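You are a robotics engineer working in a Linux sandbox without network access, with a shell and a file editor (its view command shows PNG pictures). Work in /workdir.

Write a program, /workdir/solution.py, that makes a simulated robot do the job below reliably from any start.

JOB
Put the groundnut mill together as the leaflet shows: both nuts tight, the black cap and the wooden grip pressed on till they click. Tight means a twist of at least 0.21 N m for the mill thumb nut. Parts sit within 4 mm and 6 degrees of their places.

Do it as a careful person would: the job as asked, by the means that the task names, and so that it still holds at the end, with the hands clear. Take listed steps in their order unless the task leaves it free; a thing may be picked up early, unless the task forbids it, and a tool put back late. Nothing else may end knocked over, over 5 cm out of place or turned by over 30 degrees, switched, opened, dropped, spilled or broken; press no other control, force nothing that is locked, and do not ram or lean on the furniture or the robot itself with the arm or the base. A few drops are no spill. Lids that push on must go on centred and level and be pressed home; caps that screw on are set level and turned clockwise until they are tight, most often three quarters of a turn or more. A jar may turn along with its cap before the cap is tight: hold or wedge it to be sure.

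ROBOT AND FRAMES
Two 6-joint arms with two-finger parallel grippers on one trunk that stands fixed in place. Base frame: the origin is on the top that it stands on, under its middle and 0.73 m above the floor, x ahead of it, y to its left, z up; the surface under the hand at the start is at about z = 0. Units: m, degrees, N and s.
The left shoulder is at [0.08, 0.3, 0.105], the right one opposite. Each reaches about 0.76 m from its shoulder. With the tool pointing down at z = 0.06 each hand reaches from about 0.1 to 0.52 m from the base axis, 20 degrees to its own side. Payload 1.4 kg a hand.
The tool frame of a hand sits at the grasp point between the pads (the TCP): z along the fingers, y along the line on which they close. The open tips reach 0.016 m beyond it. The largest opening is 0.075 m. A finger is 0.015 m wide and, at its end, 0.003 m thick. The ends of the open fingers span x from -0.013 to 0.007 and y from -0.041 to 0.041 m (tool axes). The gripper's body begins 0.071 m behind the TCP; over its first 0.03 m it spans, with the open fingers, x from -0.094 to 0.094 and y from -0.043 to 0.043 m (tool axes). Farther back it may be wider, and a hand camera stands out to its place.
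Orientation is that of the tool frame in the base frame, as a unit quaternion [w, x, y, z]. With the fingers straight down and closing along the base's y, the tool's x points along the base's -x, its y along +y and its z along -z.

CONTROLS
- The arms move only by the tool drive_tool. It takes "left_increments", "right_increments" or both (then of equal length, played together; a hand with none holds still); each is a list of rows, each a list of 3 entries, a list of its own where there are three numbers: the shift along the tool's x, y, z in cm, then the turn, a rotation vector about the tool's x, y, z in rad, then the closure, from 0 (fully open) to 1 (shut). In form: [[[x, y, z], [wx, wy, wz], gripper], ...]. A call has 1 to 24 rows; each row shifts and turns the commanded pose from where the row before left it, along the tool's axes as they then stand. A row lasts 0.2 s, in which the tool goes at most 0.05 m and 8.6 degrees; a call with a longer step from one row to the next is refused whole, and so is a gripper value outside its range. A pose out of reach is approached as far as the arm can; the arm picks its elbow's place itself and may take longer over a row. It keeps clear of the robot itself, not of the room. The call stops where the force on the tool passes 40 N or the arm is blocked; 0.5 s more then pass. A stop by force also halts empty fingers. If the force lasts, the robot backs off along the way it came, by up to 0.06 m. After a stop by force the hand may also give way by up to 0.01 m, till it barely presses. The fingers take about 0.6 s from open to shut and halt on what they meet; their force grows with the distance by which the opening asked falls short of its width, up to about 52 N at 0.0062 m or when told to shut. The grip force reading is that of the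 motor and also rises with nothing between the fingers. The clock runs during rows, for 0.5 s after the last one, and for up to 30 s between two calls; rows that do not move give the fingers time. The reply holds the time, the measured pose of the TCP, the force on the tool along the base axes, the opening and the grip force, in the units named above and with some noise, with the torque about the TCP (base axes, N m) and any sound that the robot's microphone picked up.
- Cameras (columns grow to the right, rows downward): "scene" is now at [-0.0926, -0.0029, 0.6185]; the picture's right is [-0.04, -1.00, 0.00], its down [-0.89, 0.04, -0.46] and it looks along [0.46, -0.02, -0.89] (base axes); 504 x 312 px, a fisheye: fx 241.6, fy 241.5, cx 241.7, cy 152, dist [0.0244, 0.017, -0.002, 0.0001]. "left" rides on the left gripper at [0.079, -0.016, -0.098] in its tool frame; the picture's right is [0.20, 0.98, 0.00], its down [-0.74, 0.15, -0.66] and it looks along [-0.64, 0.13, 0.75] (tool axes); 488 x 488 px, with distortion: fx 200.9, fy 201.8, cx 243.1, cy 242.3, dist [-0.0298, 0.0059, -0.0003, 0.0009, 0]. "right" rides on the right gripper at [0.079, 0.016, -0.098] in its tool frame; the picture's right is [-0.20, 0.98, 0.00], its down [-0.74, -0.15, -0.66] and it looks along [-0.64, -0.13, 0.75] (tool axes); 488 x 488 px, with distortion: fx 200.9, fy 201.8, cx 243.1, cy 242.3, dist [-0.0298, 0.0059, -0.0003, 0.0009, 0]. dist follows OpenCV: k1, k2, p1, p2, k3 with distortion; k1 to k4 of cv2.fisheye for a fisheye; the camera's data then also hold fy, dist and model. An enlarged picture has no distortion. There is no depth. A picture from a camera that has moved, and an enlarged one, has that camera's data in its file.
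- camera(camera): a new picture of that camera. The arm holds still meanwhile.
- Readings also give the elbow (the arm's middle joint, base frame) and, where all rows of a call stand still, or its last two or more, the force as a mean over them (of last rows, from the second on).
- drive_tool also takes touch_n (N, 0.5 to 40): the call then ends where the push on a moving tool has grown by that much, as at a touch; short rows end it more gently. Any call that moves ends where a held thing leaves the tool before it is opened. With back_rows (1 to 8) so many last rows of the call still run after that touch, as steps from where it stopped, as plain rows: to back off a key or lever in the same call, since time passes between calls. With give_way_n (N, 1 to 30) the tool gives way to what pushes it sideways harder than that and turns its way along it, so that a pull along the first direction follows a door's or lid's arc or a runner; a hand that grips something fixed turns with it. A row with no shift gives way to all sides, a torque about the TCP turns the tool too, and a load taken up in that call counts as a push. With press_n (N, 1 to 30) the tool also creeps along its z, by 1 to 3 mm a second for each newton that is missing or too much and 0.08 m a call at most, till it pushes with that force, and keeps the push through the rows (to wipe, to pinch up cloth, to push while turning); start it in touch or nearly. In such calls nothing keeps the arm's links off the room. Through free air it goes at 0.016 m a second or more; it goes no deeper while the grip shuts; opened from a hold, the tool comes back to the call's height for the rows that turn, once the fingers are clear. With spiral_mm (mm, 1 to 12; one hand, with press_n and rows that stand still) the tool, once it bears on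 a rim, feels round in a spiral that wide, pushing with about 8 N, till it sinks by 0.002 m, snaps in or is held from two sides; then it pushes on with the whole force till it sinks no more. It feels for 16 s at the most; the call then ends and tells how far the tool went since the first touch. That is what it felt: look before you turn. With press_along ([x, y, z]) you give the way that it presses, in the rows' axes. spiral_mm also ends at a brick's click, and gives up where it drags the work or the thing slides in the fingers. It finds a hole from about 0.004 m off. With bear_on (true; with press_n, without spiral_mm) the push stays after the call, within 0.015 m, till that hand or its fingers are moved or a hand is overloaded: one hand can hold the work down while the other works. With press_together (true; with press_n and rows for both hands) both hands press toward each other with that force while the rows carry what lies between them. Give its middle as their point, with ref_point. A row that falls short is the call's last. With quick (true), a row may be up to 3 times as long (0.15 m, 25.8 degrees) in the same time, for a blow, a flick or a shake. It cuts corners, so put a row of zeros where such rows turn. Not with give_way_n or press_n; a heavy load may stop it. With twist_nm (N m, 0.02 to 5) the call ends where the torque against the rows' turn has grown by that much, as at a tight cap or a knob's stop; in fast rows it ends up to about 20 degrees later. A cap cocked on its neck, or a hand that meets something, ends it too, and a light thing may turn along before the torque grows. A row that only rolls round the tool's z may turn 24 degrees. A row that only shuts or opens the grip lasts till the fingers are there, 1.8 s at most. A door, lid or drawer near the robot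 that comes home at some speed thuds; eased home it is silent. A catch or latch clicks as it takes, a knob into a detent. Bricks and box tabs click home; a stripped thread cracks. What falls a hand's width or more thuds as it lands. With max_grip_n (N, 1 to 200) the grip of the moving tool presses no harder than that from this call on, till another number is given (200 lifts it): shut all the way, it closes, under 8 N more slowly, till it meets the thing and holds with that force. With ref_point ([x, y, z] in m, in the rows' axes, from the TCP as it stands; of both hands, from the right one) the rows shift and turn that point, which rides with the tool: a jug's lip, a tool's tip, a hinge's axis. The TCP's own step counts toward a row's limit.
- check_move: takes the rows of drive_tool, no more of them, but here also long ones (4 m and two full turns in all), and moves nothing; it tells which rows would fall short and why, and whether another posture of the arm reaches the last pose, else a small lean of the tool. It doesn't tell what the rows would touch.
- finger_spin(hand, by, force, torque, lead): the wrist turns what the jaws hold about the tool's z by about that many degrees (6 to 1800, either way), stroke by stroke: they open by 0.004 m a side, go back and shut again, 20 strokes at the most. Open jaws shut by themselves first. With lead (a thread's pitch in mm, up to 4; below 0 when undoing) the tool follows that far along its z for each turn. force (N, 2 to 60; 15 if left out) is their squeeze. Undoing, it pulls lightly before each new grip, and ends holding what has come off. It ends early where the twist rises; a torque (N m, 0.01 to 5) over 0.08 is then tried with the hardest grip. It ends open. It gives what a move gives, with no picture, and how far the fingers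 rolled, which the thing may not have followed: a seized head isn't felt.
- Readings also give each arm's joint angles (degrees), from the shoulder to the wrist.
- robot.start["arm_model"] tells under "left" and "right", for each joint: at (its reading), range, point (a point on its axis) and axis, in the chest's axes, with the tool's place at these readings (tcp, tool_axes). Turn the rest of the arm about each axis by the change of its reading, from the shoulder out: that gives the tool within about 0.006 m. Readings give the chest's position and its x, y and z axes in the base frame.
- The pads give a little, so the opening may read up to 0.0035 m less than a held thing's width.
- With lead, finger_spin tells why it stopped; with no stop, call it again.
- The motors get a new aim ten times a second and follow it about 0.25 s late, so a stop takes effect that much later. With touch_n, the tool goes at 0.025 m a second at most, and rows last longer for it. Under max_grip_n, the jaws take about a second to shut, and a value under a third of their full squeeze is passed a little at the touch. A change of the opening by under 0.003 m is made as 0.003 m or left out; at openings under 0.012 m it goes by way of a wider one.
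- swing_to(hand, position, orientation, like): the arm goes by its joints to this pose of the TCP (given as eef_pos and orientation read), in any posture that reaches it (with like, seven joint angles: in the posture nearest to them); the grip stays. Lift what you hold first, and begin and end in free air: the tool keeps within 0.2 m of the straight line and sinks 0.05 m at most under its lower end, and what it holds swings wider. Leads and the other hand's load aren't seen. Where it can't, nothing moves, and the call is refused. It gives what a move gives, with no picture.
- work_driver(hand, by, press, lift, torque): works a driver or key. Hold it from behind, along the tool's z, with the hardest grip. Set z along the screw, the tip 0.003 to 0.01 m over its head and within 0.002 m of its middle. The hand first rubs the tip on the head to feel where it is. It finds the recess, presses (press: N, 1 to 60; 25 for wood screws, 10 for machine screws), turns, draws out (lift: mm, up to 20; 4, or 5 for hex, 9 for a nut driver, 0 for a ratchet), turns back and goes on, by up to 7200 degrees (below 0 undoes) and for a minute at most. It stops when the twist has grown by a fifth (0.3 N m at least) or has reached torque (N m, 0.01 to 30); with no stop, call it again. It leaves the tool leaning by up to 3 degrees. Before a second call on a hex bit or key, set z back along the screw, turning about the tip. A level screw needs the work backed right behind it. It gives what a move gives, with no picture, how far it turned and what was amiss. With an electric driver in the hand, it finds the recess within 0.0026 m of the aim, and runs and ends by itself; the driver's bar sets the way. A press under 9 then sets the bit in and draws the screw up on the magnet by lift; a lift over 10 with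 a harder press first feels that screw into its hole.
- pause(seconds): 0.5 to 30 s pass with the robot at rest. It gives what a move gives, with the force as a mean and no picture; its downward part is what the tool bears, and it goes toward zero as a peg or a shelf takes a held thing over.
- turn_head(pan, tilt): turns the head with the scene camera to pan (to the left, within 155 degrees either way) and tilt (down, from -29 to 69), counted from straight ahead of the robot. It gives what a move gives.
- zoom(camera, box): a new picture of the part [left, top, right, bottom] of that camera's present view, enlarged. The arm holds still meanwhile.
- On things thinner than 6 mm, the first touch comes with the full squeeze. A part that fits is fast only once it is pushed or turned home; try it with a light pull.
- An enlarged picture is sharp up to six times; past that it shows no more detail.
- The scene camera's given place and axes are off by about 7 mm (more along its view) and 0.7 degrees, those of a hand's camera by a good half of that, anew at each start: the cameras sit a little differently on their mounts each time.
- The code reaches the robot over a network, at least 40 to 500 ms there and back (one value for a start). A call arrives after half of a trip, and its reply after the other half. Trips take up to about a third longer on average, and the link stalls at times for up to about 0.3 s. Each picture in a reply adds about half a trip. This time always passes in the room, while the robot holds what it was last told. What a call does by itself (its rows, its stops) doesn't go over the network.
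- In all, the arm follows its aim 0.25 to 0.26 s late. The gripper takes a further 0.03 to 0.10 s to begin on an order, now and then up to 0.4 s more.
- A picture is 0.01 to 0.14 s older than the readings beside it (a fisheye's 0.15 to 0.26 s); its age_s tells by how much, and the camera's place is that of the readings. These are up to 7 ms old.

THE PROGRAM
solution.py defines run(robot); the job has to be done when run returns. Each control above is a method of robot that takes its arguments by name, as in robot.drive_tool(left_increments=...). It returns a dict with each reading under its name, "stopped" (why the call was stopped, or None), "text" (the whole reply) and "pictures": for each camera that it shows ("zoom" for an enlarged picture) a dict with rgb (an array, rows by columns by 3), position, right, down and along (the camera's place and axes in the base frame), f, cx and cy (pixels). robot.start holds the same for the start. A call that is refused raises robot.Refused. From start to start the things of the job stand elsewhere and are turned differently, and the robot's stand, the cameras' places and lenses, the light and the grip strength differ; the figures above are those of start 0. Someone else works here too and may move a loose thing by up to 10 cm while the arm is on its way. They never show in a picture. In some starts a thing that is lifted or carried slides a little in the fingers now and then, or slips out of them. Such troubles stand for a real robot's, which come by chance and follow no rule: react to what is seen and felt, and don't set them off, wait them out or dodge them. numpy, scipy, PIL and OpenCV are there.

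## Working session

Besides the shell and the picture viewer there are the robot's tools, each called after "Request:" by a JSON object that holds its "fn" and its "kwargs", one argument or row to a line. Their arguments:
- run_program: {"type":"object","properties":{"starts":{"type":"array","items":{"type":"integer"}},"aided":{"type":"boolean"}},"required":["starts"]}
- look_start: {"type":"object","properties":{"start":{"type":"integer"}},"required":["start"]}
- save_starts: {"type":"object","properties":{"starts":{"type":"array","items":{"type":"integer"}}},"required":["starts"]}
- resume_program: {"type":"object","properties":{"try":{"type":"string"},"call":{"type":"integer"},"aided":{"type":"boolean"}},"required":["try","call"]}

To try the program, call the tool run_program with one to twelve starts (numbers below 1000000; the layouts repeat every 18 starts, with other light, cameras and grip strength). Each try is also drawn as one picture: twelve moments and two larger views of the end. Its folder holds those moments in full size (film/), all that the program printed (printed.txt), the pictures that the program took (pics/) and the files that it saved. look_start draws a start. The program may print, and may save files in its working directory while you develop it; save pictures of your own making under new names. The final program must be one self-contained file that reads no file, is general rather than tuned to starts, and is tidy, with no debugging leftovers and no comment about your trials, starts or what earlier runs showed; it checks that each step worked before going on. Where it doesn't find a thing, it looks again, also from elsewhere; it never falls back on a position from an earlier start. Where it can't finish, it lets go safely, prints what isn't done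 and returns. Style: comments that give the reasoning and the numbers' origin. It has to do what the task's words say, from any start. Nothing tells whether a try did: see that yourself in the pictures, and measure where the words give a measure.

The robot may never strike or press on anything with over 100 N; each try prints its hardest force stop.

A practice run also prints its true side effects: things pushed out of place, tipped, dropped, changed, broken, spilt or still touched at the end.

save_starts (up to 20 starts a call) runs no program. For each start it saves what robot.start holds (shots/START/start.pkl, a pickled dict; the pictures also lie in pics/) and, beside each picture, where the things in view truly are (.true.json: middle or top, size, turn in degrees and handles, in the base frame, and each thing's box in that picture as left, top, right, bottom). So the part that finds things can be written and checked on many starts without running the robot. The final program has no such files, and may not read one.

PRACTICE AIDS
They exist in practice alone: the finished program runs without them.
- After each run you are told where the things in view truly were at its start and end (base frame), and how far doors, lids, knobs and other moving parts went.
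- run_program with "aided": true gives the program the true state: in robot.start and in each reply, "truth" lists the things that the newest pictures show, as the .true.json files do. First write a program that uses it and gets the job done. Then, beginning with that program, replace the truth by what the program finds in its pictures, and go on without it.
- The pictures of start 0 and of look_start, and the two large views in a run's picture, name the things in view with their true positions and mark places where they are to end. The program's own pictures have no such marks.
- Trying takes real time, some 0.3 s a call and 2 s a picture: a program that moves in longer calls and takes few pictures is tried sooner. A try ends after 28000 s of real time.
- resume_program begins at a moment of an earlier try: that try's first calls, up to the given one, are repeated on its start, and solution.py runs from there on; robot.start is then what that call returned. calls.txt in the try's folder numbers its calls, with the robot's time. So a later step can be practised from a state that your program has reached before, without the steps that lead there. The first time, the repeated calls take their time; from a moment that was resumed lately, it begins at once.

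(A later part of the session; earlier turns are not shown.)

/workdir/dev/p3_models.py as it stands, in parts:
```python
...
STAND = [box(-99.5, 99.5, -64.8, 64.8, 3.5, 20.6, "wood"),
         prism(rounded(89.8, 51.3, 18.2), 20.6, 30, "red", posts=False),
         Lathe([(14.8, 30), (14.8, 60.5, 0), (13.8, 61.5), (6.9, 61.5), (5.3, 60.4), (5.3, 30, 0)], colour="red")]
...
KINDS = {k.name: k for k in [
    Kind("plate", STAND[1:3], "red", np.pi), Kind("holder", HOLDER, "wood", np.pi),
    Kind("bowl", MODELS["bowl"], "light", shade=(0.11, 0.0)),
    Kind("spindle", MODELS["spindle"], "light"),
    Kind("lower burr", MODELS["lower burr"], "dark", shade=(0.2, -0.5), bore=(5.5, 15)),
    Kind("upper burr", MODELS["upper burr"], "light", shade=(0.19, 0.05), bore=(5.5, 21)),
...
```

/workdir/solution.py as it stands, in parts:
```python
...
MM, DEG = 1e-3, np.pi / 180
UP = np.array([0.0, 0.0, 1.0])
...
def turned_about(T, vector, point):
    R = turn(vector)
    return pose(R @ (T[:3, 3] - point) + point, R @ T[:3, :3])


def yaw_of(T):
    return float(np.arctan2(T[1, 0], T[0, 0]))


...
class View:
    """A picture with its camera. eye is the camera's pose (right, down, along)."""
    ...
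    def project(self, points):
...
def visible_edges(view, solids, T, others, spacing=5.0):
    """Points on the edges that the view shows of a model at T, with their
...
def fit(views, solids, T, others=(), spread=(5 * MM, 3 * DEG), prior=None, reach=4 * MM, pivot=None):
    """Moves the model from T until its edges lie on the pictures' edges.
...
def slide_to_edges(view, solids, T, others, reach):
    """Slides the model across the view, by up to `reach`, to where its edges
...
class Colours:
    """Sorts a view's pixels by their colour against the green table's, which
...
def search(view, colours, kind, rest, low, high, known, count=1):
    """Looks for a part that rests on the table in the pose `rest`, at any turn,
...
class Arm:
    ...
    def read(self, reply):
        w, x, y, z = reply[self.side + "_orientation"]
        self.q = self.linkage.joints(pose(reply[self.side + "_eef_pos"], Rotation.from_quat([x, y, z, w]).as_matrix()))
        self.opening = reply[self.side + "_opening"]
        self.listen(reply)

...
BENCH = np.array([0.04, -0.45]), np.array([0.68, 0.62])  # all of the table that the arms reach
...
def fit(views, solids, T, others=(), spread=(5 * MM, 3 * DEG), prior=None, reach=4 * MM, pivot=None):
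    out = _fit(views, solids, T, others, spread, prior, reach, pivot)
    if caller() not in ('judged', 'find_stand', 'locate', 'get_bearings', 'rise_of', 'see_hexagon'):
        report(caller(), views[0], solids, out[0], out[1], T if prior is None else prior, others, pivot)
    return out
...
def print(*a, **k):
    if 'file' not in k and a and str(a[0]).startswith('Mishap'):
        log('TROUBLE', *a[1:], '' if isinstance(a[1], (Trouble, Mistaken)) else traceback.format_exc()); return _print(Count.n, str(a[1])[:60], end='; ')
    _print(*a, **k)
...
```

```bash
cd /workdir/dev; W=400 ./lg 051_start85 0 96 '  drive|see_hold|   sag|OBS|PEG|see_lean' | head -70; ls ../runs/051_start85 | grep -v '^f0' | head -30
```

```text
[1] travel left q [ -1. 115. 80. 75. 1. -1.] t 1.5
[2] travel left q [ -0. 130. 75. 40. 0. 0.] t 1.7
[4] travel right q [ 1. 115. 80. 75. -1. 1.] t 1.8
[5] travel right q [ 0. 130. 75. 40. 1. -1.] t 1.8
[14] TROUBLE the stand does not show 
[15] travel left q [ -0. 115. 80. 75. 1. -1.] t 2.9
[16] travel left q [ -1. 130. 75. 40. -0. 1.] t 1.7
[18] travel right q [ 1. 116. 81. 75. -2. 2.] t 1.8
[19] travel right q [ 1. 130. 75. 40. 0. -2.] t 1.9
[28] identify spindle sup 0.56 d [ 1.75 -0.01 1.8 ] r [ 0.16 0.49 -0.01]
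[28] SURVEY [421.49 118.64] [('holder', [503, -54]), ('bowl', [514, 358]), ('hopper', [305, 348]), ('crank', [580, 174]), ('bridge', [293, 156]), ('nut', [419, -57]), ('nut', [183, -96]), ('grip', [287, -100]), ('upper burr', [371, -133]), ('lower burr', [132, 60]), ('collar', [613, -213]), ('worm', [221, 89]), ('cap', [323, -225]), ('spindle', [503, -54])]
[28] TRUTH [('paste bowl', [497, 353, 17], 0), ('mill spindle', [484, -51, 100], 0), ('lower burr', [123, 64, 8], 0), ('upper burr', [354, -127, 11], 0), ('feed worm', [210, 91, 17], 0), ('mill hopper', [294, 343, 26], 0), ('bridge bar', [280, 156, 7], 0), ('spacer collar', [590, -206, 15], 0), ('mill crank', [560, 172, 21], 0), ('mill thumb nut', [403, -53, 10], 0), ('mill thumb nut', [172, -90, 
[29] travel left q [-26. 89. 61. 87. -1. -1.] t 7.9
[30] get_bearings stand sup 0.37 d [-11.91 -8.35 10.08] r [-1.48 0.64 -4.74]
[30] get_bearings stand sup 0.67 d [-1.7 4.37 -6.04] r [ 0.15 -2.52 -5.66]
[30] get_bearings stand sup 0.67 d [-0.04 0.25 -0.21] r [-0.04 -0.06 -0.11]
[30] learn left [-0.01 -0.81 0.11 1.6 5.53 -8.79] [ 9.04 -14.32 3.57] [-0.18 0.26 -0.03]
[31] travel left q [ 0. 130. 75. 40. 1. 0.] t 3.2
[32] travel right q [48. 73. 43. 89. -0. 1.] t 2.5
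[33] get_bearings stand sup 0.32 d [-20.16 -21.98 -18.27] r [-1.11 2.92 -5.47]
[33] get_bearings stand sup 0.68 d [-5.52 14.95 1.16] r [-1.91 0.21 -4.23]
[33] get_bearings stand sup 0.68 d [-0.1 0.37 0.27] r [-0.09 0.02 -0.07]
[33] learn right [-0.75 0.25 -0.21 -3.61 5.4 -8.83] [ 20.8 -15.98 1.45] [-0.23 -0.09 -0.02]
[33] CENTRED [406.56 133.79] [array([-5.88, 0.83, 3.57]), array([ 5.88, -0.83, 1.45])]
[33] === TAKE bowl left merit 0.41 at [498.76 373.2 17.05] head 20 tilt 28 -> head -20 tilt 28 pt [ 0. 0. 18.] twist 0 skew 0 SEAT
[34] travel right q [ 1. 130. 75. 40. -1. -1.] t 5.3
[35] travel left q [ 8. 67. 78. 49. -1. -2.] t 3.3
[36] sight bowl sup 0.74 d [-14.05 -10.43 -1.91] r [0.29 0.18 0.01]
[36] learn left [ 0.06 -0.13 -0.05 2.56 5.47 -8.74] [10.67 11.41 0.72] [ 0.11 0.06 -0.18]
[38] sight bowl sup 0.72 d [0.04 0.25 1.39] r [ 0.23 -0.45 0.01]
[38] learn left [ 0.09 -0.19 -0.2 2.55 5.42 -8.74] [10.15 11.19 -0.99] [ 0.1 0.64 -0.18]
[40] sight bowl sup 0.69 d [-0.91 0.89 -1.1 ] r [-0.26 0.14 0.02]
[40] learn left [ 0.08 -0.17 -0.22 2.59 5.42 -8.74] [11.04 10.26 -0.17] [-0.07 0.43 -0.09]
[45] travel left q [-27. 82. 89. 53. 3. -6.] t 53.8
[46] get_bearings stand sup 0.69 d [-4.2 -9.59 0.58] r [ 0.01 -1.01 -0.36]
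[46] get_bearings stand sup 0.69 d [-0.02 -0. 0.01] r [ 0. -0.02 -0. ]
[46] learn left [ 0.57 -0.12 -0.22 3.09 5.25 -8.53] [ 3.29 4.49 -0.61] [-0.07 0.76 -0.26]
[51] get_bearings stand sup 0.68 d [-1.36 0.39 0.48] r [-0.36 0.53 0.78]
[51] learn left [ 0.59 -0.12 -0.24 3.01 5.24 -8.08] [ 4.19 3.84 -1.29] [-0.11 0.39 0.22]
[54] get_bearings stand sup 0.70 d [ 0.87 1.76 -0.68] r [-0.13 0.23 -0.5 ]
[54] learn left [ 0.44 -0.13 -0.26 2.98 5.49 -8.41] [ 3.32 2.65 -0.72] [-0.32 0.29 0.06]
[59] get_bearings stand sup 0.68 d [ 0.01 -0.23 0.79] r [0.06 0.1 0.37]
[59] learn left [ 0.45 -0.14 -0.23 2.88 5.41 -8.24] [ 3.12 3.04 -1.38] [-0.2 0.22 0.2 ]
[61] get_bearings stand sup 0.71 d [ 0.01 -0.17 -0.69] r [ 0.2 -0.05 -0.4 ]
[61] learn left [ 0.46 -0.12 -0.25 2.92 5.42 -8.44] [ 3.16 3.23 -0.9 ] [-0.19 0.23 -0.03]
[63] get_bearings stand sup 0.64 d [-0.05 0.72 0.19] r [ 0.01 -0.04 0.22]
[63] learn left [ 0.44 -0.13 -0.27 2.92 5.36 -8.36] [ 3.23 2.73 -1.09] [-0.13 0.25 0.06]
[63] LOWERED True 0.3
[66] travel left q [-27. 95. 67. 83. -5. 8.] t 1.9
[67] get_bearings stand sup 0.68 d [ 2.5 11.33 -1.06] r [0.01 0.93 0.21]
[67] get_bearings stand sup 0.68 d [ 0.03 0.03 -0. ] r [-0.01 0.01 -0.01]
[67] learn left [ 0.49 -0.18 -0.29 2.7 5.43 -8.18] [-0.56 -8.64 -0.3 ] [-0.28 -0.39 0.3 ]
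[67] RISE bowl 0.4 sup 0.86 TRUE [405, 121, 47] yaw 112 tilt 0
[67] #### saved 1 cpu 55
[67] === TAKE spindle left merit 0.73 at [488.42 -39.24 99.57] head -4 tilt 55 -> head -20 tilt 55 pt [ 0. 0. 125.] twist 0 skew 0 SEAT
[69] travel left q [-51. 70. 69. 44. 31. -24.] t 6.7
[70] sight holder sup 0.23 d [ -6.1 -12.09 12.28] r [ 0.57 -0.44 1.39]
[70] sight holder sup 0.23 d [ -2.81 -18.9 0.16] r [-0.34 0.42 -0.29]
[70] sight holder sup 0.23 d [ -5.43 -12.39 12.83] r [ 0.63 -0.04 0.29]
[70] sight holder sup 0.34 d [ -2.67 -23.13 -23.03] r [ 0.01 0.46 -3.15]
[70] sight holder sup 0.67 d [ 5.22 -13.54 12.04] r [-2.31 -2.75 -0.69]
[70] learn left [ 0.61 -0.23 -0.29 2.69 5.35 -8.07] [ 0.31 -1.45 -8.55] [-1.49 2.41 2. ]
[72] sight holder sup 0.77 d [-0.64 -1.4 -1.06] r [-1.31 0.3 -0.49]
[72] learn left [ 0.66 -0.29 -0.3 2.69 5.3 -8.02] [-0.13 -3.39 -7.09] [-2.19 2.16 3.06]
[74] sight holder sup 0.78 d [-1.28 -3.87 -1.44] r [-0.76 0.05 0.18]
[74] learn left [ 0.76 -0.27 -0.29 2.69 5.26 -7.93] [ 0.6 -1.82 -5.64] [-2.57 2.15 3.66]
[80] travel left q [-27. 105. 99. 39. 0. 4.] t 12.1
[81] get_bearings stand sup 0.29 d [ -1.33 -10.2 6.24] r [-0.58 0.39 -0.95]
[81] get_bearings stand sup 0.66 d [ 0.65 0.93 -4.83] r [-2.77 0.2 0.44]
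[81] get_bearings stand sup 0.66 d [ 0.14 0.04 -0.05] r [-0.02 0.02 -0.04]
calls.txt
f1000_see_handle_peg.jpg
f1005_get_bearings_stand.jpg
f1006_see_handle_peg.jpg
f1011_get_bearings_stand.jpg
f1012_see_handle_peg.jpg
f1017_get_bearings_stand.jpg
f1018_see_handle_peg.jpg
f1020_get_bearings_stand.jpg
f1021_see_handle_peg.jpg
f1023_get_bearings_stand.jpg
f1024_see_handle_peg.jpg
f1026_get_bearings_stand.jpg
f1027_see_handle_peg.jpg
f1029_get_bearings_stand.jpg
f1030_see_handle_peg.jpg
f1032_get_bearings_stand.jpg
f1033_see_handle_peg.jpg
f1041_get_bearings_stand.jpg
f1042_see_handle_peg.jpg
f1044_get_bearings_stand.jpg
f1049_get_bearings_stand.jpg
f1053_get_bearings_stand.jpg
f1062_get_bearings_stand.jpg
f1063_see_handle_peg.jpg
film
film.png
head0014.pkl
head0028.pkl
head0082.pkl
```

```bash
cd /workdir/dev; cat p2_vision.py p5_find.py
```

```text
# ----------------------------------------------------------------------------
# Pictures, and fitting a model's edges to them.
# ----------------------------------------------------------------------------
class View:
    """A picture with its camera. eye is the camera's pose (right, down, along)."""

    def __init__(self, picture, eye=None):
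        self.rgb = np.asarray(picture["rgb"])
        self.height, self.width = self.rgb.shape[:2]
        self.focal = np.array([picture["f"], picture.get("fy", picture["f"])], float)
        self.centre = np.array([picture["cx"], picture["cy"]], float)
        self.model, self.dist = picture.get("model"), picture.get("dist")
        axes = np.array([picture["right"], picture["down"], picture["along"]], float).T
        u, _, vt = np.linalg.svd(axes)
        self.eye = pose(picture["position"], u @ vt) if eye is None else eye
        # Logarithms make an edge as strong in shade as in bright light.
        self.log = cv2.GaussianBlur(np.log(self.rgb.astype(np.float32) + 12), (0, 0), 0.8)

    def project(self, points):
        c = carry(inverse(self.eye), np.atleast_2d(points))
        xy = c[..., :2] / np.maximum(c[..., 2:], 1e-3)
        rr = np.sum(xy * xy, -1, keepdims=True) if self.model else None
        if self.model == "fisheye":
            a = np.arctan(np.sqrt(rr))
            xy = unit(xy) * a * (1 + sum(k * a ** (2 * i + 2) for i, k in enumerate(self.dist)))
        elif self.model:
            k1, k2, p1, p2 = self.dist[:4]
            x, y, rr = xy[:, :1], xy[:, 1:], np.minimum(rr, 4.0)
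            xy = xy * (1 + k1 * rr + k2 * rr * rr) + np.hstack(
                [2 * p1 * x * y + p2 * (rr + 2 * x * x), p1 * (rr + 2 * y * y) + 2 * p2 * x * y])
        return xy * self.focal + self.centre

    def inside(self, pixels, margin=0):
        return np.all((pixels >= margin) & (pixels <= np.array([self.width, self.height]) - 1 - margin), -1)

    def box_around(self, points):
        """A square box for zoom that holds the points, as far as the picture goes."""
        pixels = np.clip(self.project(points), 0, [self.width, self.height])
        side = int(np.clip(np.ptp(pixels, axis=0).max(), 84, self.height))  # 84 px: six times enlarged
        corner = (pixels.min(0) + pixels.max(0) - side) / 2
        left, top = np.clip(corner, 0, [self.width - side, self.height - side]).astype(int).tolist()
        return [left, top, left + side, top + side]

    def pick(self, image, pixels, beyond):
        """The image's values at the nearest pixels; `beyond` outside of it."""
        column = np.clip(pixels[..., 0] + 0.5, 0, self.width - 1).astype(int)
        row = np.clip(pixels[..., 1] + 0.5, 0, self.height - 1).astype(int)
        return np.where(self.inside(pixels), image[row, column], beyond)

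    def sample(self, image, pixels):
        pixels = np.asarray(pixels, np.float32)
        return cv2.remap(image, pixels[..., 0], pixels[..., 1], cv2.INTER_LINEAR,
                         borderMode=cv2.BORDER_REPLICATE)


def visible_edges(view, solids, T, others, spacing=5.0):
    """Points on the edges that the view shows of a model at T, with their
    directions, about `spacing` pixels apart."""
    eye = view.eye[:3, 3]
    local_eye = carry(inverse(T), eye)
    found = [edge for solid in solids for edge in solid.edges(local_eye, spacing / view.focal[0])]
    points = carry(T, np.vstack([p for p, _ in found]))
    along = np.vstack([d for _, d in found]) @ T[:3, :3].T
    keep = view.inside(view.project(points), 3) & ((points - eye) @ view.eye[:3, 2] > 0.02)
    points, along = points[keep], along[keep]
    far = np.linalg.norm(points - eye, axis=1)
    keep = first_hit([(solids, T)] + list(others), eye, unit(points - eye)) > far - 0.7 * MM
    return points[keep], along[keep]


def edge_normals(view, points, along):
    pixels = view.project(points)
    tangent = unit(view.project(points + 0.2 * MM * along) - pixels)
    return pixels, tangent, np.c_[-tangent[:, 1], tangent[:, 0]]


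def edge_profiles(view, pixels, tangent, normal, reach):
    """How much like an edge (0 to 1) the picture is at each whole pixel up to
    `reach` along each normal, and that edge's offset to a fraction of a pixel."""
    offsets = np.arange(-reach - 2, reach + 3, dtype=float)
    line = pixels[:, None] + offsets[None, :, None] * normal[:, None]
    strips = [view.sample(view.log, line + s * tangent[:, None]) for s in (-1.5, 0, 1.5)]
    mean = sum(strips) / 3
    across = np.linalg.norm(mean[:, 2:] - mean[:, :-2], axis=2) / 2
    lengthwise = np.linalg.norm(strips[2] - strips[0], axis=2)[:, 2:-2] / 3
    left, mid, right = across[:, :-2], across[:, 1:-1], across[:, 2:]
    peak = (mid > left) & (mid >= right)
    fine = offsets[2:-2] + np.where(peak, (right - left) / (2 * (2 * mid - left - right) + 1e-9), 0)
    # Sensor grain gives slopes of about 0.015 a pixel; clear edges 0.05 and more.
    strength = mid ** 2 / (mid ** 2 + 0.04 ** 2 + (2 * lengthwise) ** 2)
    return np.where(peak, strength, 0), fine


def fit(views, solids, T, others=(), spread=(5 * MM, 3 * DEG), prior=None, reach=4 * MM, pivot=None):
    """Moves the model from T until its edges lie on the pictures' edges.

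    Each edge point is drawn to the picture's edges within a window that
    narrows from `reach` to about a pixel. `spread` is how far the model may
    plausibly be from `prior`: shift and turn, each one number or one for each
    axis of the frame, about `pivot` (else the model's middle). Returns the pose
    and its support: the share of the edges that the pictures bear out."""
    prior = T if prior is None else prior
    hull = hull_of(solids)
    middle = (hull.min(0) + hull.max(0)) / 2 if pivot is None else pivot
    stiffness = np.diag(1 / np.r_[np.ones(3) * spread[0], np.ones(3) * spread[1]] ** 2)
    for stage in range(7):
        gathered = []
        centre = carry(T, middle)
        for view in views:
            points, along = visible_edges(view, solids, T, others)
            if len(points) < 5:
                continue
            pixels, tangent, normal = edge_normals(view, points, along)
            scale = view.focal[0] / length(points.mean(0) - view.eye[:3, 3])
            window = max(reach * scale * 0.55 ** stage if stage < 5 else 0, 1.2)
            strength, offset = edge_profiles(view, pixels, tangent, normal, int(min(2 * window + 2, 60)))
            slope = np.stack([np.sum((view.project(points + 1e-4 * e) - pixels) * normal, 1) / 1e-4
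                              for e in np.eye(3)], 1)
            gathered.append((np.hstack([slope, np.cross(points - centre, slope)]), strength, offset, window))
        if not gathered:
            return T, 0.0
        away = np.r_[centre - carry(prior, middle), turn_of(T @ inverse(prior))]
        step = np.zeros(6)
        for _ in range(5):
            H, g, borne = stiffness.copy(), -stiffness @ (away + step), []
            for J, strength, offset, window in gathered:
                miss = offset - (J @ step)[:, None]
                pull = strength * np.exp(-0.5 * (miss / window) ** 2)
                total = pull.sum(1) + 0.15  # the 0.15 stands for "no edge here"
                # Neighbouring points err alike, so each counts as 2 px off at best.
                weight = pull.sum(1) / total / (4 + window ** 2)
                H += J.T @ (J * weight[:, None])
                g += J.T @ ((pull * miss).sum(1) / total / (4 + window ** 2))
                borne.append(pull.max(1))
            step += np.linalg.solve(H, g)
        support = float(np.concatenate(borne).mean())
        T = shifted(turned_about(T, step[3:], centre), step[:3])
    return T, support


def edge_strengths(view, solids, T, others):
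    """For each point on a model's visible edges, how well the picture shows an edge there (0 to 1)."""
    points, along = visible_edges(view, solids, T, others)
    if len(points) < 5:
        return np.zeros(1)
    return edge_profiles(view, *edge_normals(view, points, along), 2)[0].max(1)


def slide_to_edges(view, solids, T, others, reach):
    """Slides the model across the view, by up to `reach`, to where its edges
    match best. Returns the pose there and the match (0 to 1)."""
    points, along = visible_edges(view, solids, T, others, spacing=8)
    if len(points) < 8:
        return T, 0.0
    depth = (points.mean(0) - view.eye[:3, 3]) @ view.eye[:3, 2]
    pixels, _, normal = edge_normals(view, points, along)
    span = reach * view.focal[0] / depth
    stride = max(span / 24, 1.0)
    soft = cv2.GaussianBlur(view.log, (0, 0), 0.7 * stride)
    slopes = [cv2.Sobel(soft, -1, 1 - i, i) * (stride + 1) / 16 for i in (0, 1)]
    steps = np.arange(-span, span + stride / 2, stride)
    shifts = np.stack(np.meshgrid(steps, steps), -1).reshape(-1, 2)
    at = pixels + shifts[:, None]
    gx, gy = (view.sample(slope, at) for slope in slopes)
    across = np.sum((gx * normal[:, :1] + gy * normal[:, 1:]) ** 2, 2)
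    lengthwise = np.sum((gy * normal[:, :1] - gx * normal[:, 1:]) ** 2, 2)
    match = (across / (across + 0.04 ** 2 + 4 * lengthwise)).mean(1)
    best = int(np.argmax(match))
    return shifted(T, view.eye[:3, :2] @ (shifts[best] * depth / view.focal)), float(match[best])


def locate(view, solids, T, others, spread, reach, pivot=None, wide=False):
    """Fits a model that may be up to `reach` from T: across the view, and if the
    search is `wide`, along it too. Returns its pose and support."""
    hull = carry(T, hull_of(solids))
    line = hull.mean(0) - view.eye[:3, 3]
    # Depths are so close together that the model's outline moves by about 1.5 mm from one to the next.
    count = int(reach / length(line) * np.ptp(hull, axis=0).max() / (3 * MM)) + 1 if wide else 0
    slid = sorted((slide_to_edges(view, solids, shifted(T, unit(line) * reach * n / max(count, 1)), others, reach)
                   for n in range(-count, count + 1)), key=lambda start: -start[1])
    return max((fit([view], solids, start, others, spread, T, 3 * MM, pivot)
                for start in [T] + [start for start, _ in slid[:3]]), key=lambda f: f[1])


# ----------------------------------------------------------------------------
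# Finding things on the table by colour, outline and edges.
# ----------------------------------------------------------------------------
def stitched(tiles, focal=850.0):
    """One picture from enlarged pictures that a camera took without moving."""
    ends = [(np.array([[0, 0], t["rgb"].shape[1::-1]]) - [t["cx"], t["cy"]]) / t["f"] for t in tiles]
    low, high = np.min(ends, (0, 1)), np.max(ends, (0, 1))
    size = tuple(int(n) for n in (high - low) * focal)
    total, weight = 0, 1e-6
    for tile in tiles:
        k = focal / tile["f"]
        warp = np.c_[np.eye(2) * k, -low * focal - k * np.array([tile["cx"], tile["cy"]])]
        ramps = [np.minimum(np.arange(n) + 1, n - np.arange(n)) for n in tile["rgb"].shape[:2]]
        share = cv2.warpAffine(np.minimum.outer(*ramps).astype(np.float32) ** 2, warp, size)[..., None]
        total += share * cv2.warpAffine(tile["rgb"], warp, size, borderMode=cv2.BORDER_REPLICATE)
        weight += share
    return dict(tiles[0], rgb=(total / weight).astype(np.uint8), f=focal, cx=-low[0] * focal, cy=-low[1] * focal)


class Colours:
    """Sorts a view's pixels by their colour against the green table's, which
    cancels the camera's cast and the light. warm is log(red / green), cool is
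    log(blue / green) and bright is log(green), each less the table's."""

    def __init__(self, view):
        log = cv2.GaussianBlur(view.log, (0, 0), 0.7)
        r, g, b = log.transpose(2, 0, 1)
        green = (g - r > 0.07) & (2 * g - r - b > 0.08) & (g > 3.6)
        r, g, b = (log - (np.median(log[green], 0) if green.any() else 0)).transpose(2, 0, 1)
        self.warm, self.cool, self.bright = r - g, b - g, g
        self.blank = view.rgb.max(2) == 0
        # Measured (warm, cool): table within 0.06 of nought, greys (0.17, 0.1 to 0.2),
        # wood (0.42, -0.1 to -0.25), brass (0.38, -0.67), red paint (0.9, 0.1).
        red = self.warm > 0.6
        gold = ~red & (self.cool < -0.38) & (self.warm > 0.12)
        wood = ~red & ~gold & (self.warm > 0.29) & (self.cool < 0.03)
        # Black gloss mirrors the table's green, but darker than any shadow.
        self.table = ~gold & (0.7 * self.warm + 0.3 * self.cool < 0.085) & (self.bright > -0.8)
        grey = ~(red | gold | wood | self.table | self.blank)
        self.masks = {"red": red, "gold": gold, "wood": wood,
                      "light": grey & (self.bright > -0.65), "dark": grey & (self.bright < -0.15)}


def silhouette(view, scene, grown=0):
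    """The pixels that the scene's solids cover, widened by `grown` pixels."""
    mask = np.zeros((view.height, view.width), np.uint8)
    for solids, T in scene:
        for solid in solids:
            points = carry(T, solid.hull())
            if np.max((points - view.eye[:3, 3]) @ view.eye[:3, 2]) > 0.01:
                cv2.fillConvexPoly(mask, cv2.convexHull(np.round(view.project(points)).astype(np.int32)), 1)
    return cv2.dilate(mask, np.ones((2 * grown + 1,) * 2, np.uint8)) > 0


def outline_match(view, image, kind, poses, fine=True):
    """For each pose, the image's mean within the part's outline less that just
    outside it. For an image that is 1 on the part's colour, a true pose gives about 1."""
    def seen(points, poses):
        return view.project(points @ poses[:, :3, :3].transpose(0, 2, 1) + poses[:, None, :3, 3])

    scores = view.pick(image, seen(kind.patch if fine else kind.core, poses), 0.5).mean(1)
    likely = scores > (0 if fine else 0.55)
    angles = np.linspace(0, 2 * np.pi, 33 if fine else 13)[1:]
    ways = np.c_[np.cos(angles), np.sin(angles)]
    corners = seen(kind.corners, poses[likely])
    rim = np.take_along_axis(corners, np.argmax(corners @ ways.T, 1)[..., None], 1)
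    rim = np.concatenate([rim, (rim + np.roll(rim, 1, 1)) / 2], 1)
    ways = np.vstack([ways, unit(ways + np.roll(ways, 1, 0))])
    scale = view.focal[0] / np.linalg.norm(poses[likely, :3, 3] - view.eye[:3, 3], axis=1)
    scores[likely] -= view.pick(image, rim + ways * scale[:, None, None] * (2 if fine else 5) * MM, 0.5).mean(1)
    return np.where(likely, scores, 0)


def grid(low, high, step):
    x, y = np.meshgrid(*[np.arange(a, b + step / 2, step) for a, b in zip(low[:2], high[:2])])
    return np.c_[x.ravel(), y.ravel(), 0 * x.ravel()]


def search(view, colours, kind, rest, low, high, known, count=1):
    """Looks for a part that rests on the table in the pose `rest`, at any turn,
    with its middle between the corners low and high. `known` is the scene of
    things already placed. Returns (score, pose) for the likely spots, best first."""
    image = colours.masks[kind.colour].astype(np.float32)
    image[silhouette(view, known, 1) | colours.blank] = 0.5
    middle = carry(rest, kind.middle)
    period = kind.period if rest[2, 2] ** 2 > 0.9 else 2 * np.pi
    yaws = np.arange(0, period + 1e-6, min(7 * MM / kind.size, 15 * DEG))
    spots = grid(low, high, np.clip(kind.size / 10, 3 * MM, 7 * MM)) + middle[2] * UP
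    # Only spots near a rim of the right colour can hold the part.
    span = int(kind.size * view.focal[0] / length(spots.mean(0) - view.eye[:3, 3])) | 1
    share = view.pick(cv2.blur((image > 0.7).astype(np.float32), (span, span)), view.project(spots), 0)
    spots = spots[(share > 0.04) & (view.pick(cv2.dilate(colours.table.astype(np.uint8), np.ones((3 * span,) * 2)),
                                             view.project(spots), 0) > 0)]
    if len(spots) == 0:
        return []
    poses = np.tile([upright((0, 0, 0), yaw) @ shifted(rest, -middle) for yaw in yaws], (len(spots), 1, 1, 1))
    poses[..., :3, 3] += spots[:, None]
    scores = np.stack([outline_match(view, image, kind, poses[:, j], False) for j in range(len(yaws))], 1)
    found = []
    while len(found) < 14 and scores.max() > 0.25 and sum(f[0] > 1.35 for f in found) < count:
        i, j = np.unravel_index(np.argmax(scores), scores.shape)
        # Trying the other quarter turns too tells the ends and sides of a nearly even part apart.
        quarters = range(int(round((yaws[-1] - yaws[0]) / (np.pi / 2))) or 1)
        starts = [turned_about(poses[i, j], n * np.pi / 2 * UP, spots[i]) for n in quarters]
        found.append(max((judged(view, colours, image, kind, T, known) for T in starts), key=lambda f: f[0]))
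        scores[np.linalg.norm(spots - spots[i], axis=1) < kind.size + 8 * MM] = 0
    return sorted(found, key=lambda f: -f[0])


def judged(view, colours, image, kind, T, known):
    """Fits the part's edges from T. The score adds outline and edges, each up to
    1, and takes off for a grey of the wrong shade."""
    for step in (3 * MM, 2 * MM, 1 * MM):
        turns = (0, -0.7, 0.7) if kind.period or abs(T[2, 2]) < 0.9 else (0,)
        near = np.array([shifted(turned_about(T, UP * n * step / kind.size, carry(T, kind.middle)), by)
                         for by in grid([-step] * 2, [step] * 2, step) for n in turns])
        scores = outline_match(view, image, kind, near)
        T = near[np.argmax(scores)]
    if scores.max() < 0.3:
        return float(scores.max()), T
    spread = ([3 * MM, 3 * MM, 0.3 * MM], [0.2 * DEG, 0.2 * DEG, 5 * DEG])
    T, support = max((fit([view], kind.solids, T, known, spread, reach=reach * MM) for reach in (1.5, 4)),
                     key=lambda f: f[1])
    if kind.bore:
        # The bore is what tells a burr from the cooker's discs of the same size.
        support = (support + edge_strengths(view, kind.bore, T, known).mean()) / 2
    score = outline_match(view, image, kind, T[None])[0] + support
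    if kind.shade is not None:
        pixels = view.project(carry(T, kind.patch))
        pixels = pixels[view.pick(image, pixels, 0) > 0.7]
        if len(pixels):
            cool, bright = (np.percentile(view.pick(i, pixels, 0), 60) for i in (colours.cool, colours.bright))
            score -= max(abs(cool - kind.shade[0]) - 0.03, 0) * 6 + max(abs(bright - kind.shade[1]) - 0.25, 0) * 2
    return float(score), T
```

```bash
cd /workdir/dev; cat > t100.py <<'E'
import pickle,sys,types
src=open('../solution.py').read().split('# ======================= development harness')[0]
exec(src)
np.set_printoptions(linewidth=200, suppress=True, precision=2)
def load(f):
    d=pickle.load(open(f,'rb'))
    return View(dict(rgb=d['rgb'],f=d['focal'][0],fy=d['focal'][1],cx=d['centre'][0],cy=d['centre'][1],right=d['eye'][:3,0],down=d['eye'][:3,1],along=d['eye'][:3,2],position=d['eye'][:3,3])),d['truth']
def overlay(view, scene, others=()):
    im = view.rgb.copy()
    for i, (s, T) in enumerate(scene):
        p, a = visible_edges(view, s, T, [x for j, x in enumerate(scene) if j != i] + list(others), 7)
        for u in (view.project(p) if len(p) else []): cv2.circle(im, tuple(np.round(u * 16).astype(int)), 12, (0, 255, 0), -1, cv2.LINE_AA, 4)
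    return im
if __name__=='__main__':
  ims=[]
  for f in ('head0014','head0028'):
    view,tr=load(f'../runs/051_start85/{f}.pkl')
    st=search(view, Colours(view), KINDS["plate"], np.eye(4), *BENCH, [])
    for s,T in st[:4]: print(f,'%.2f'%s,T[:3,3]*1000,yaw_of(T)/DEG)
    for _,rough in st[:3]:
        slid = sorted((slide_to_edges(view, STAND, turned_about(rough, UP * a * DEG, rough[:3, 3]), [], .015)
                           for a in range(-12, 13, 2)), key=lambda start: -start[1])
        print('  slid',[(round(yaw_of(T)/DEG),round(m,2)) for T,m in slid[:6]])
        for T,_ in slid[:3]:
            T,sup=fit([view], STAND, T, [], (.015, [0.7 * DEG, 0.7 * DEG, 10 * DEG]), rough)
            print('   fit %.2f'%sup,T[:3,3]*1000,yaw_of(T)/DEG)
            if len(ims)<2 and (f=='head0014' and not ims or f=='head0028' and len(ims)==1):
                c=view.project(T[:3,3]+[0,0,.06])[0].astype(int)
                ims.append(overlay(view,[(STAND,T)])[max(c[1]-250,0):c[1]+250,c[0]-300:c[0]+300])
  h=min(i.shape[0] for i in ims)
  cv2.imwrite('/tmp/m.png',np.hstack([i[:h] for i in ims])[...,::-1])
E
python t100.py; cat p3_models.py
```

```text
head0014 0.86 [434.41 121.13  -0.03] 119.33378294091025
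head0014 0.69 [332.98 323.99   0.03] 115.23839120439214
head0014 0.13 [468. 202.   0.] 103.84541665293861
  slid [(107, 0.37), (109, 0.36), (111, 0.34), (113, 0.32), (117, 0.31), (115, 0.31)]
   fit 0.34 [422.48 118.85   1.  ] 102.03390530961383
   fit 0.32 [422.85 118.62  -0.31] 103.89100289082914
   fit 0.30 [421.5  118.1    1.95] 106.19104774713753
  slid [(103, 0.19), (105, 0.18), (121, 0.17), (115, 0.17), (111, 0.17), (107, 0.17)]
   fit 0.14 [328.85 317.74  -3.  ] 102.2733285746504
   fit 0.15 [327.84 316.36  -0.21] 104.02516649742685
   fit 0.13 [337.44 327.11  -3.37] 120.9270025240555
  slid [(96, 0.17), (94, 0.17), (98, 0.17), (102, 0.17), (100, 0.16), (104, 0.16)]
   fit 0.13 [480.75 211.95   5.28] 94.7946870165585
   fit 0.13 [480.94 211.94   5.12] 94.74871509245543
   fit 0.13 [471.08 206.84  14.85] 97.69879245975388
head0028 0.83 [433.53 118.67  -0.03] 118.21764138114551
head0028 0.68 [331.45 323.42   0.01] 113.00764978164267
head0028 0.14 [472. 204.   0.] 23.224569869445393
  slid [(106, 0.39), (108, 0.37), (110, 0.35), (112, 0.34), (114, 0.32), (118, 0.31)]
   fit 0.37 [421.49 118.64   2.9 ] 100.16048047108568
   fit 0.32 [421.57 118.52   0.33] 103.99959454609697
   fit 0.31 [421.09 117.99   2.72] 105.51826090989141
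  slid [(101, 0.18), (103, 0.18), (105, 0.18), (107, 0.17), (115, 0.17), (123, 0.17)]
   fit 0.15 [330.37 318.83  -5.32] 102.1287254270449
   fit 0.15 [331.79 319.57  -6.01] 103.27946649770311
   fit 0.15 [330.36 318.09  -3.37] 103.98019769852107
  slid [(15, 0.24), (19, 0.24), (17, 0.24), (11, 0.23), (23, 0.23), (21, 0.23)]
   fit 0.18 [457.77 201.64   1.39] 15.854637679957563
   fit 0.18 [462.22 207.4  -13.41] 19.384153814833468
   fit 0.18 [455.91 202.73   2.39] 17.53070121246632


# ----------------------------------------------------------------------------
# The mill's parts (mm), measured in enlarged pictures. Each stands on z = 0.
# ----------------------------------------------------------------------------
POST, PIN = 72, 94  # how far the posts and the crank's pin are from the spindle

STAND = [box(-99.5, 99.5, -64.8, 64.8, 3.5, 20.6, "wood"),
         prism(rounded(89.8, 51.3, 18.2), 20.6, 30, "red", posts=False),
         Lathe([(14.8, 30), (14.8, 60.5, 0), (13.8, 61.5), (6.9, 61.5), (5.3, 60.4), (5.3, 30, 0)], colour="red")]
for end in (-POST, POST):
    STAND += [Lathe([(9.3, 30), (7.7, 38, 0), (7.7, 120.2), (0, 120.2)], (end, 0), "red"),
              Lathe([(4.5, 120.2), (4.5, 152.5, 0), (3.95, 152.6, 0), (3.95, 177, 0), (3, 178), (0, 178)], (end, 0))]

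HOLDER = [box(-40, 40, -35, 35, 0, 45, "wood")]

MODELS = {
    "bowl": [Lathe([(50.9, 0), (56.1, 33, 0), (56.4, 34), (52.8, 34), (48.3, 3.6), (18.5, 3.6), (18.5, 22.3),
                    (16.4, 22.3), (16.4, 0)], colour="light")],
    "spindle": [Lathe([(3.5, 0, 0), (5, 1.5), (5, 160), (0, 160)]),
                Lathe([(3.5, 176, 0), (3.5, 184.3, 0), (2, 187), (0, 187)]), prism(hexagon(8.5), 160, 174.2),
                Block(np.c_[hexagon(8.5), [174.2] * 6], np.c_[hexagon(6.6), [176] * 6])],
    "lower burr": [Lathe([(27.9, 0), (27.9, 15), (5.5, 15), (5.5, 0)], colour="dark")],
    "upper burr": [Lathe([(5.5, 0), (27.9, 0), (27.9, 15), (13, 15), (13, 19), (11, 21), (5.5, 21), (5.5, 0, 0)],
                         colour="light")],
    "worm": [Lathe([(7.3, 0), (9.5, 0), (9.5, 34), (5.6, 34), (5.6, 1.7), (7.3, 0, 0)], colour="light"),
             Lathe([(9.5, 3, 0), (12.1, 5, 0), (12.1, 27, 0), (9.5, 30, 0)], colour="light", outline=False)],
    "hopper": [Lathe([(23.5, 0), (52.9, 34.1), (52.9, 46), (49.3, 46), (49.3, 34.2), (21, 0)], colour="red")],
    "bridge": [box(-62, -10, -7.1, 7.1, 0.6, 13.3, "light"), box(10, 62, -7.1, 7.1, 0.6, 13.3, "light")],
    "nut": [Lathe([(5.3, 0), (8.7, 0), (8.7, 6, 0), (14.7, 6), (14.7, 18.2, 0), (14, 19), (4, 19), (4, 1.3),
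                   (5.3, 0, 0)], colour="gold")],
    "collar": [Lathe([(6.8, 0), (11, 0), (11, 30), (6.8, 30), (5.4, 28.6), (5.4, 1.4), (6.8, 0, 0)], colour="light")],
    "crank": [Lathe([(12.3, 0), (12.3, 14.3), (4.6, 14.3), (4.6, 0, 0)], colour="red"),
              box(11, 83, -6.8, 6.8, 0.7, 10.6, "red"),
              Lathe([(0, 0), (12, 0), (12, 14.5), (0, 14.5)], (PIN, 0), "red"),
              Lathe([(4, 14.5), (4, 38.3, 0), (2.3, 41), (0, 41)], (PIN, 0))],
    "cap": [Lathe([(0, 0), (11, 0), (11, 16), (6.5, 19.7, 0), (0, 20)], colour="dark")],
    "grip": [Lathe([(0, 0), (11.2, 0, 0), (12, 1), (12, 28, 0), (14.4, 42, 0), (12.2, 54.3, 0), (8, 56, 0),
                    (0, 56)], colour="wood")],
}
for end in (-1, 1):
    MODELS["hopper"] += [Lathe([(5.2, 26), (11, 26), (11, 52), (5.2, 52), (5.2, 26.1, 0)], (end * POST, 0), "red"),
                         box(*sorted([end * 51, end * 62]), -5.4, 5.4, 35, 46, "red")]
for x, bore in ((-POST, 5.3), (0, 5.9), (POST, 5.3)):
    MODELS["bridge"].append(Lathe([(12, 0), (12, 14), (bore, 14), (bore, 0)], (x, 0), "light"))


def hand_solids(opening):
    """What of its own hand the hand camera sees, a little oversize (tool axes)."""
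    solids = [box(-94, 13, -52, 52, -101, -62)]
    for s in (-1, 1):
        def section(x0, x1, thick, z):
            y = s * (opening / MM / 2 - 0.6)
            return [(x0, y, z), (x1, y, z), (x1, y + s * thick, z), (x0, y + s * min(thick, 9), z)]
        knuckle = section(-18, 8.5, 7, -5)
        solids += [Block(section(-2, 8, 4, 17), knuckle), Block(knuckle, section(-62, 11, 28, -62))]
    return solids


class Kind:
    """A sort of part. period is the turn about its axis after which it looks the
    same (0 for a round part); shade is a grey's (cool, bright), see Colours."""

    def __init__(self, name, solids, colour, period=0.0, shade=None, bore=None):
        self.name, self.solids, self.colour = name, solids, colour
        self.period, self.shade = period, shade
        self.bore = bore and [Lathe([bore, (bore[0], bore[1] - 1, 0)])]
        hull = hull_of(solids)
        self.middle = (hull.min(0) + hull.max(0)) / 2
        self.size = float(np.max(hull.max(0) - self.middle))
        self.skin = skin_of(solids, 4 * MM)
        # Points of the main colour: a few well within the part, many on its skin, and its corners.
        painted = [s for s in solids if s.colour == colour] or solids
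        skins = [(skin_of([s], self.size / 3), s.hull().mean(0)) for s in painted]
        self.core = np.vstack([skin + 3 * MM * unit(middle - skin) for skin, middle in skins])
        self.patch = skin_of(painted, self.size / 8)
        self.corners = hull_of(painted)[ConvexHull(hull_of(painted)).vertices]


KINDS = {k.name: k for k in [
    Kind("plate", STAND[1:3], "red", np.pi), Kind("holder", HOLDER, "wood", np.pi),
    Kind("bowl", MODELS["bowl"], "light", shade=(0.11, 0.0)),
    Kind("spindle", MODELS["spindle"], "light"),
    Kind("lower burr", MODELS["lower burr"], "dark", shade=(0.2, -0.5), bore=(5.5, 15)),
    Kind("upper burr", MODELS["upper burr"], "light", shade=(0.19, 0.05), bore=(5.5, 21)),
    Kind("worm", MODELS["worm"], "light", shade=(0.17, -0.1)),
    Kind("hopper", MODELS["hopper"], "red", np.pi),
    Kind("bridge", MODELS["bridge"], "light", np.pi, shade=(0.19, 0.05)),
    Kind("nut", MODELS["nut"], "gold"),
    Kind("collar", MODELS["collar"], "light", shade=(0.09, 0.2)),
    Kind("crank", MODELS["crank"], "red", 2 * np.pi),
    Kind("cap", MODELS["cap"], "dark", shade=(0.19, -0.75)),
    Kind("grip", MODELS["grip"], "wood")]}
```

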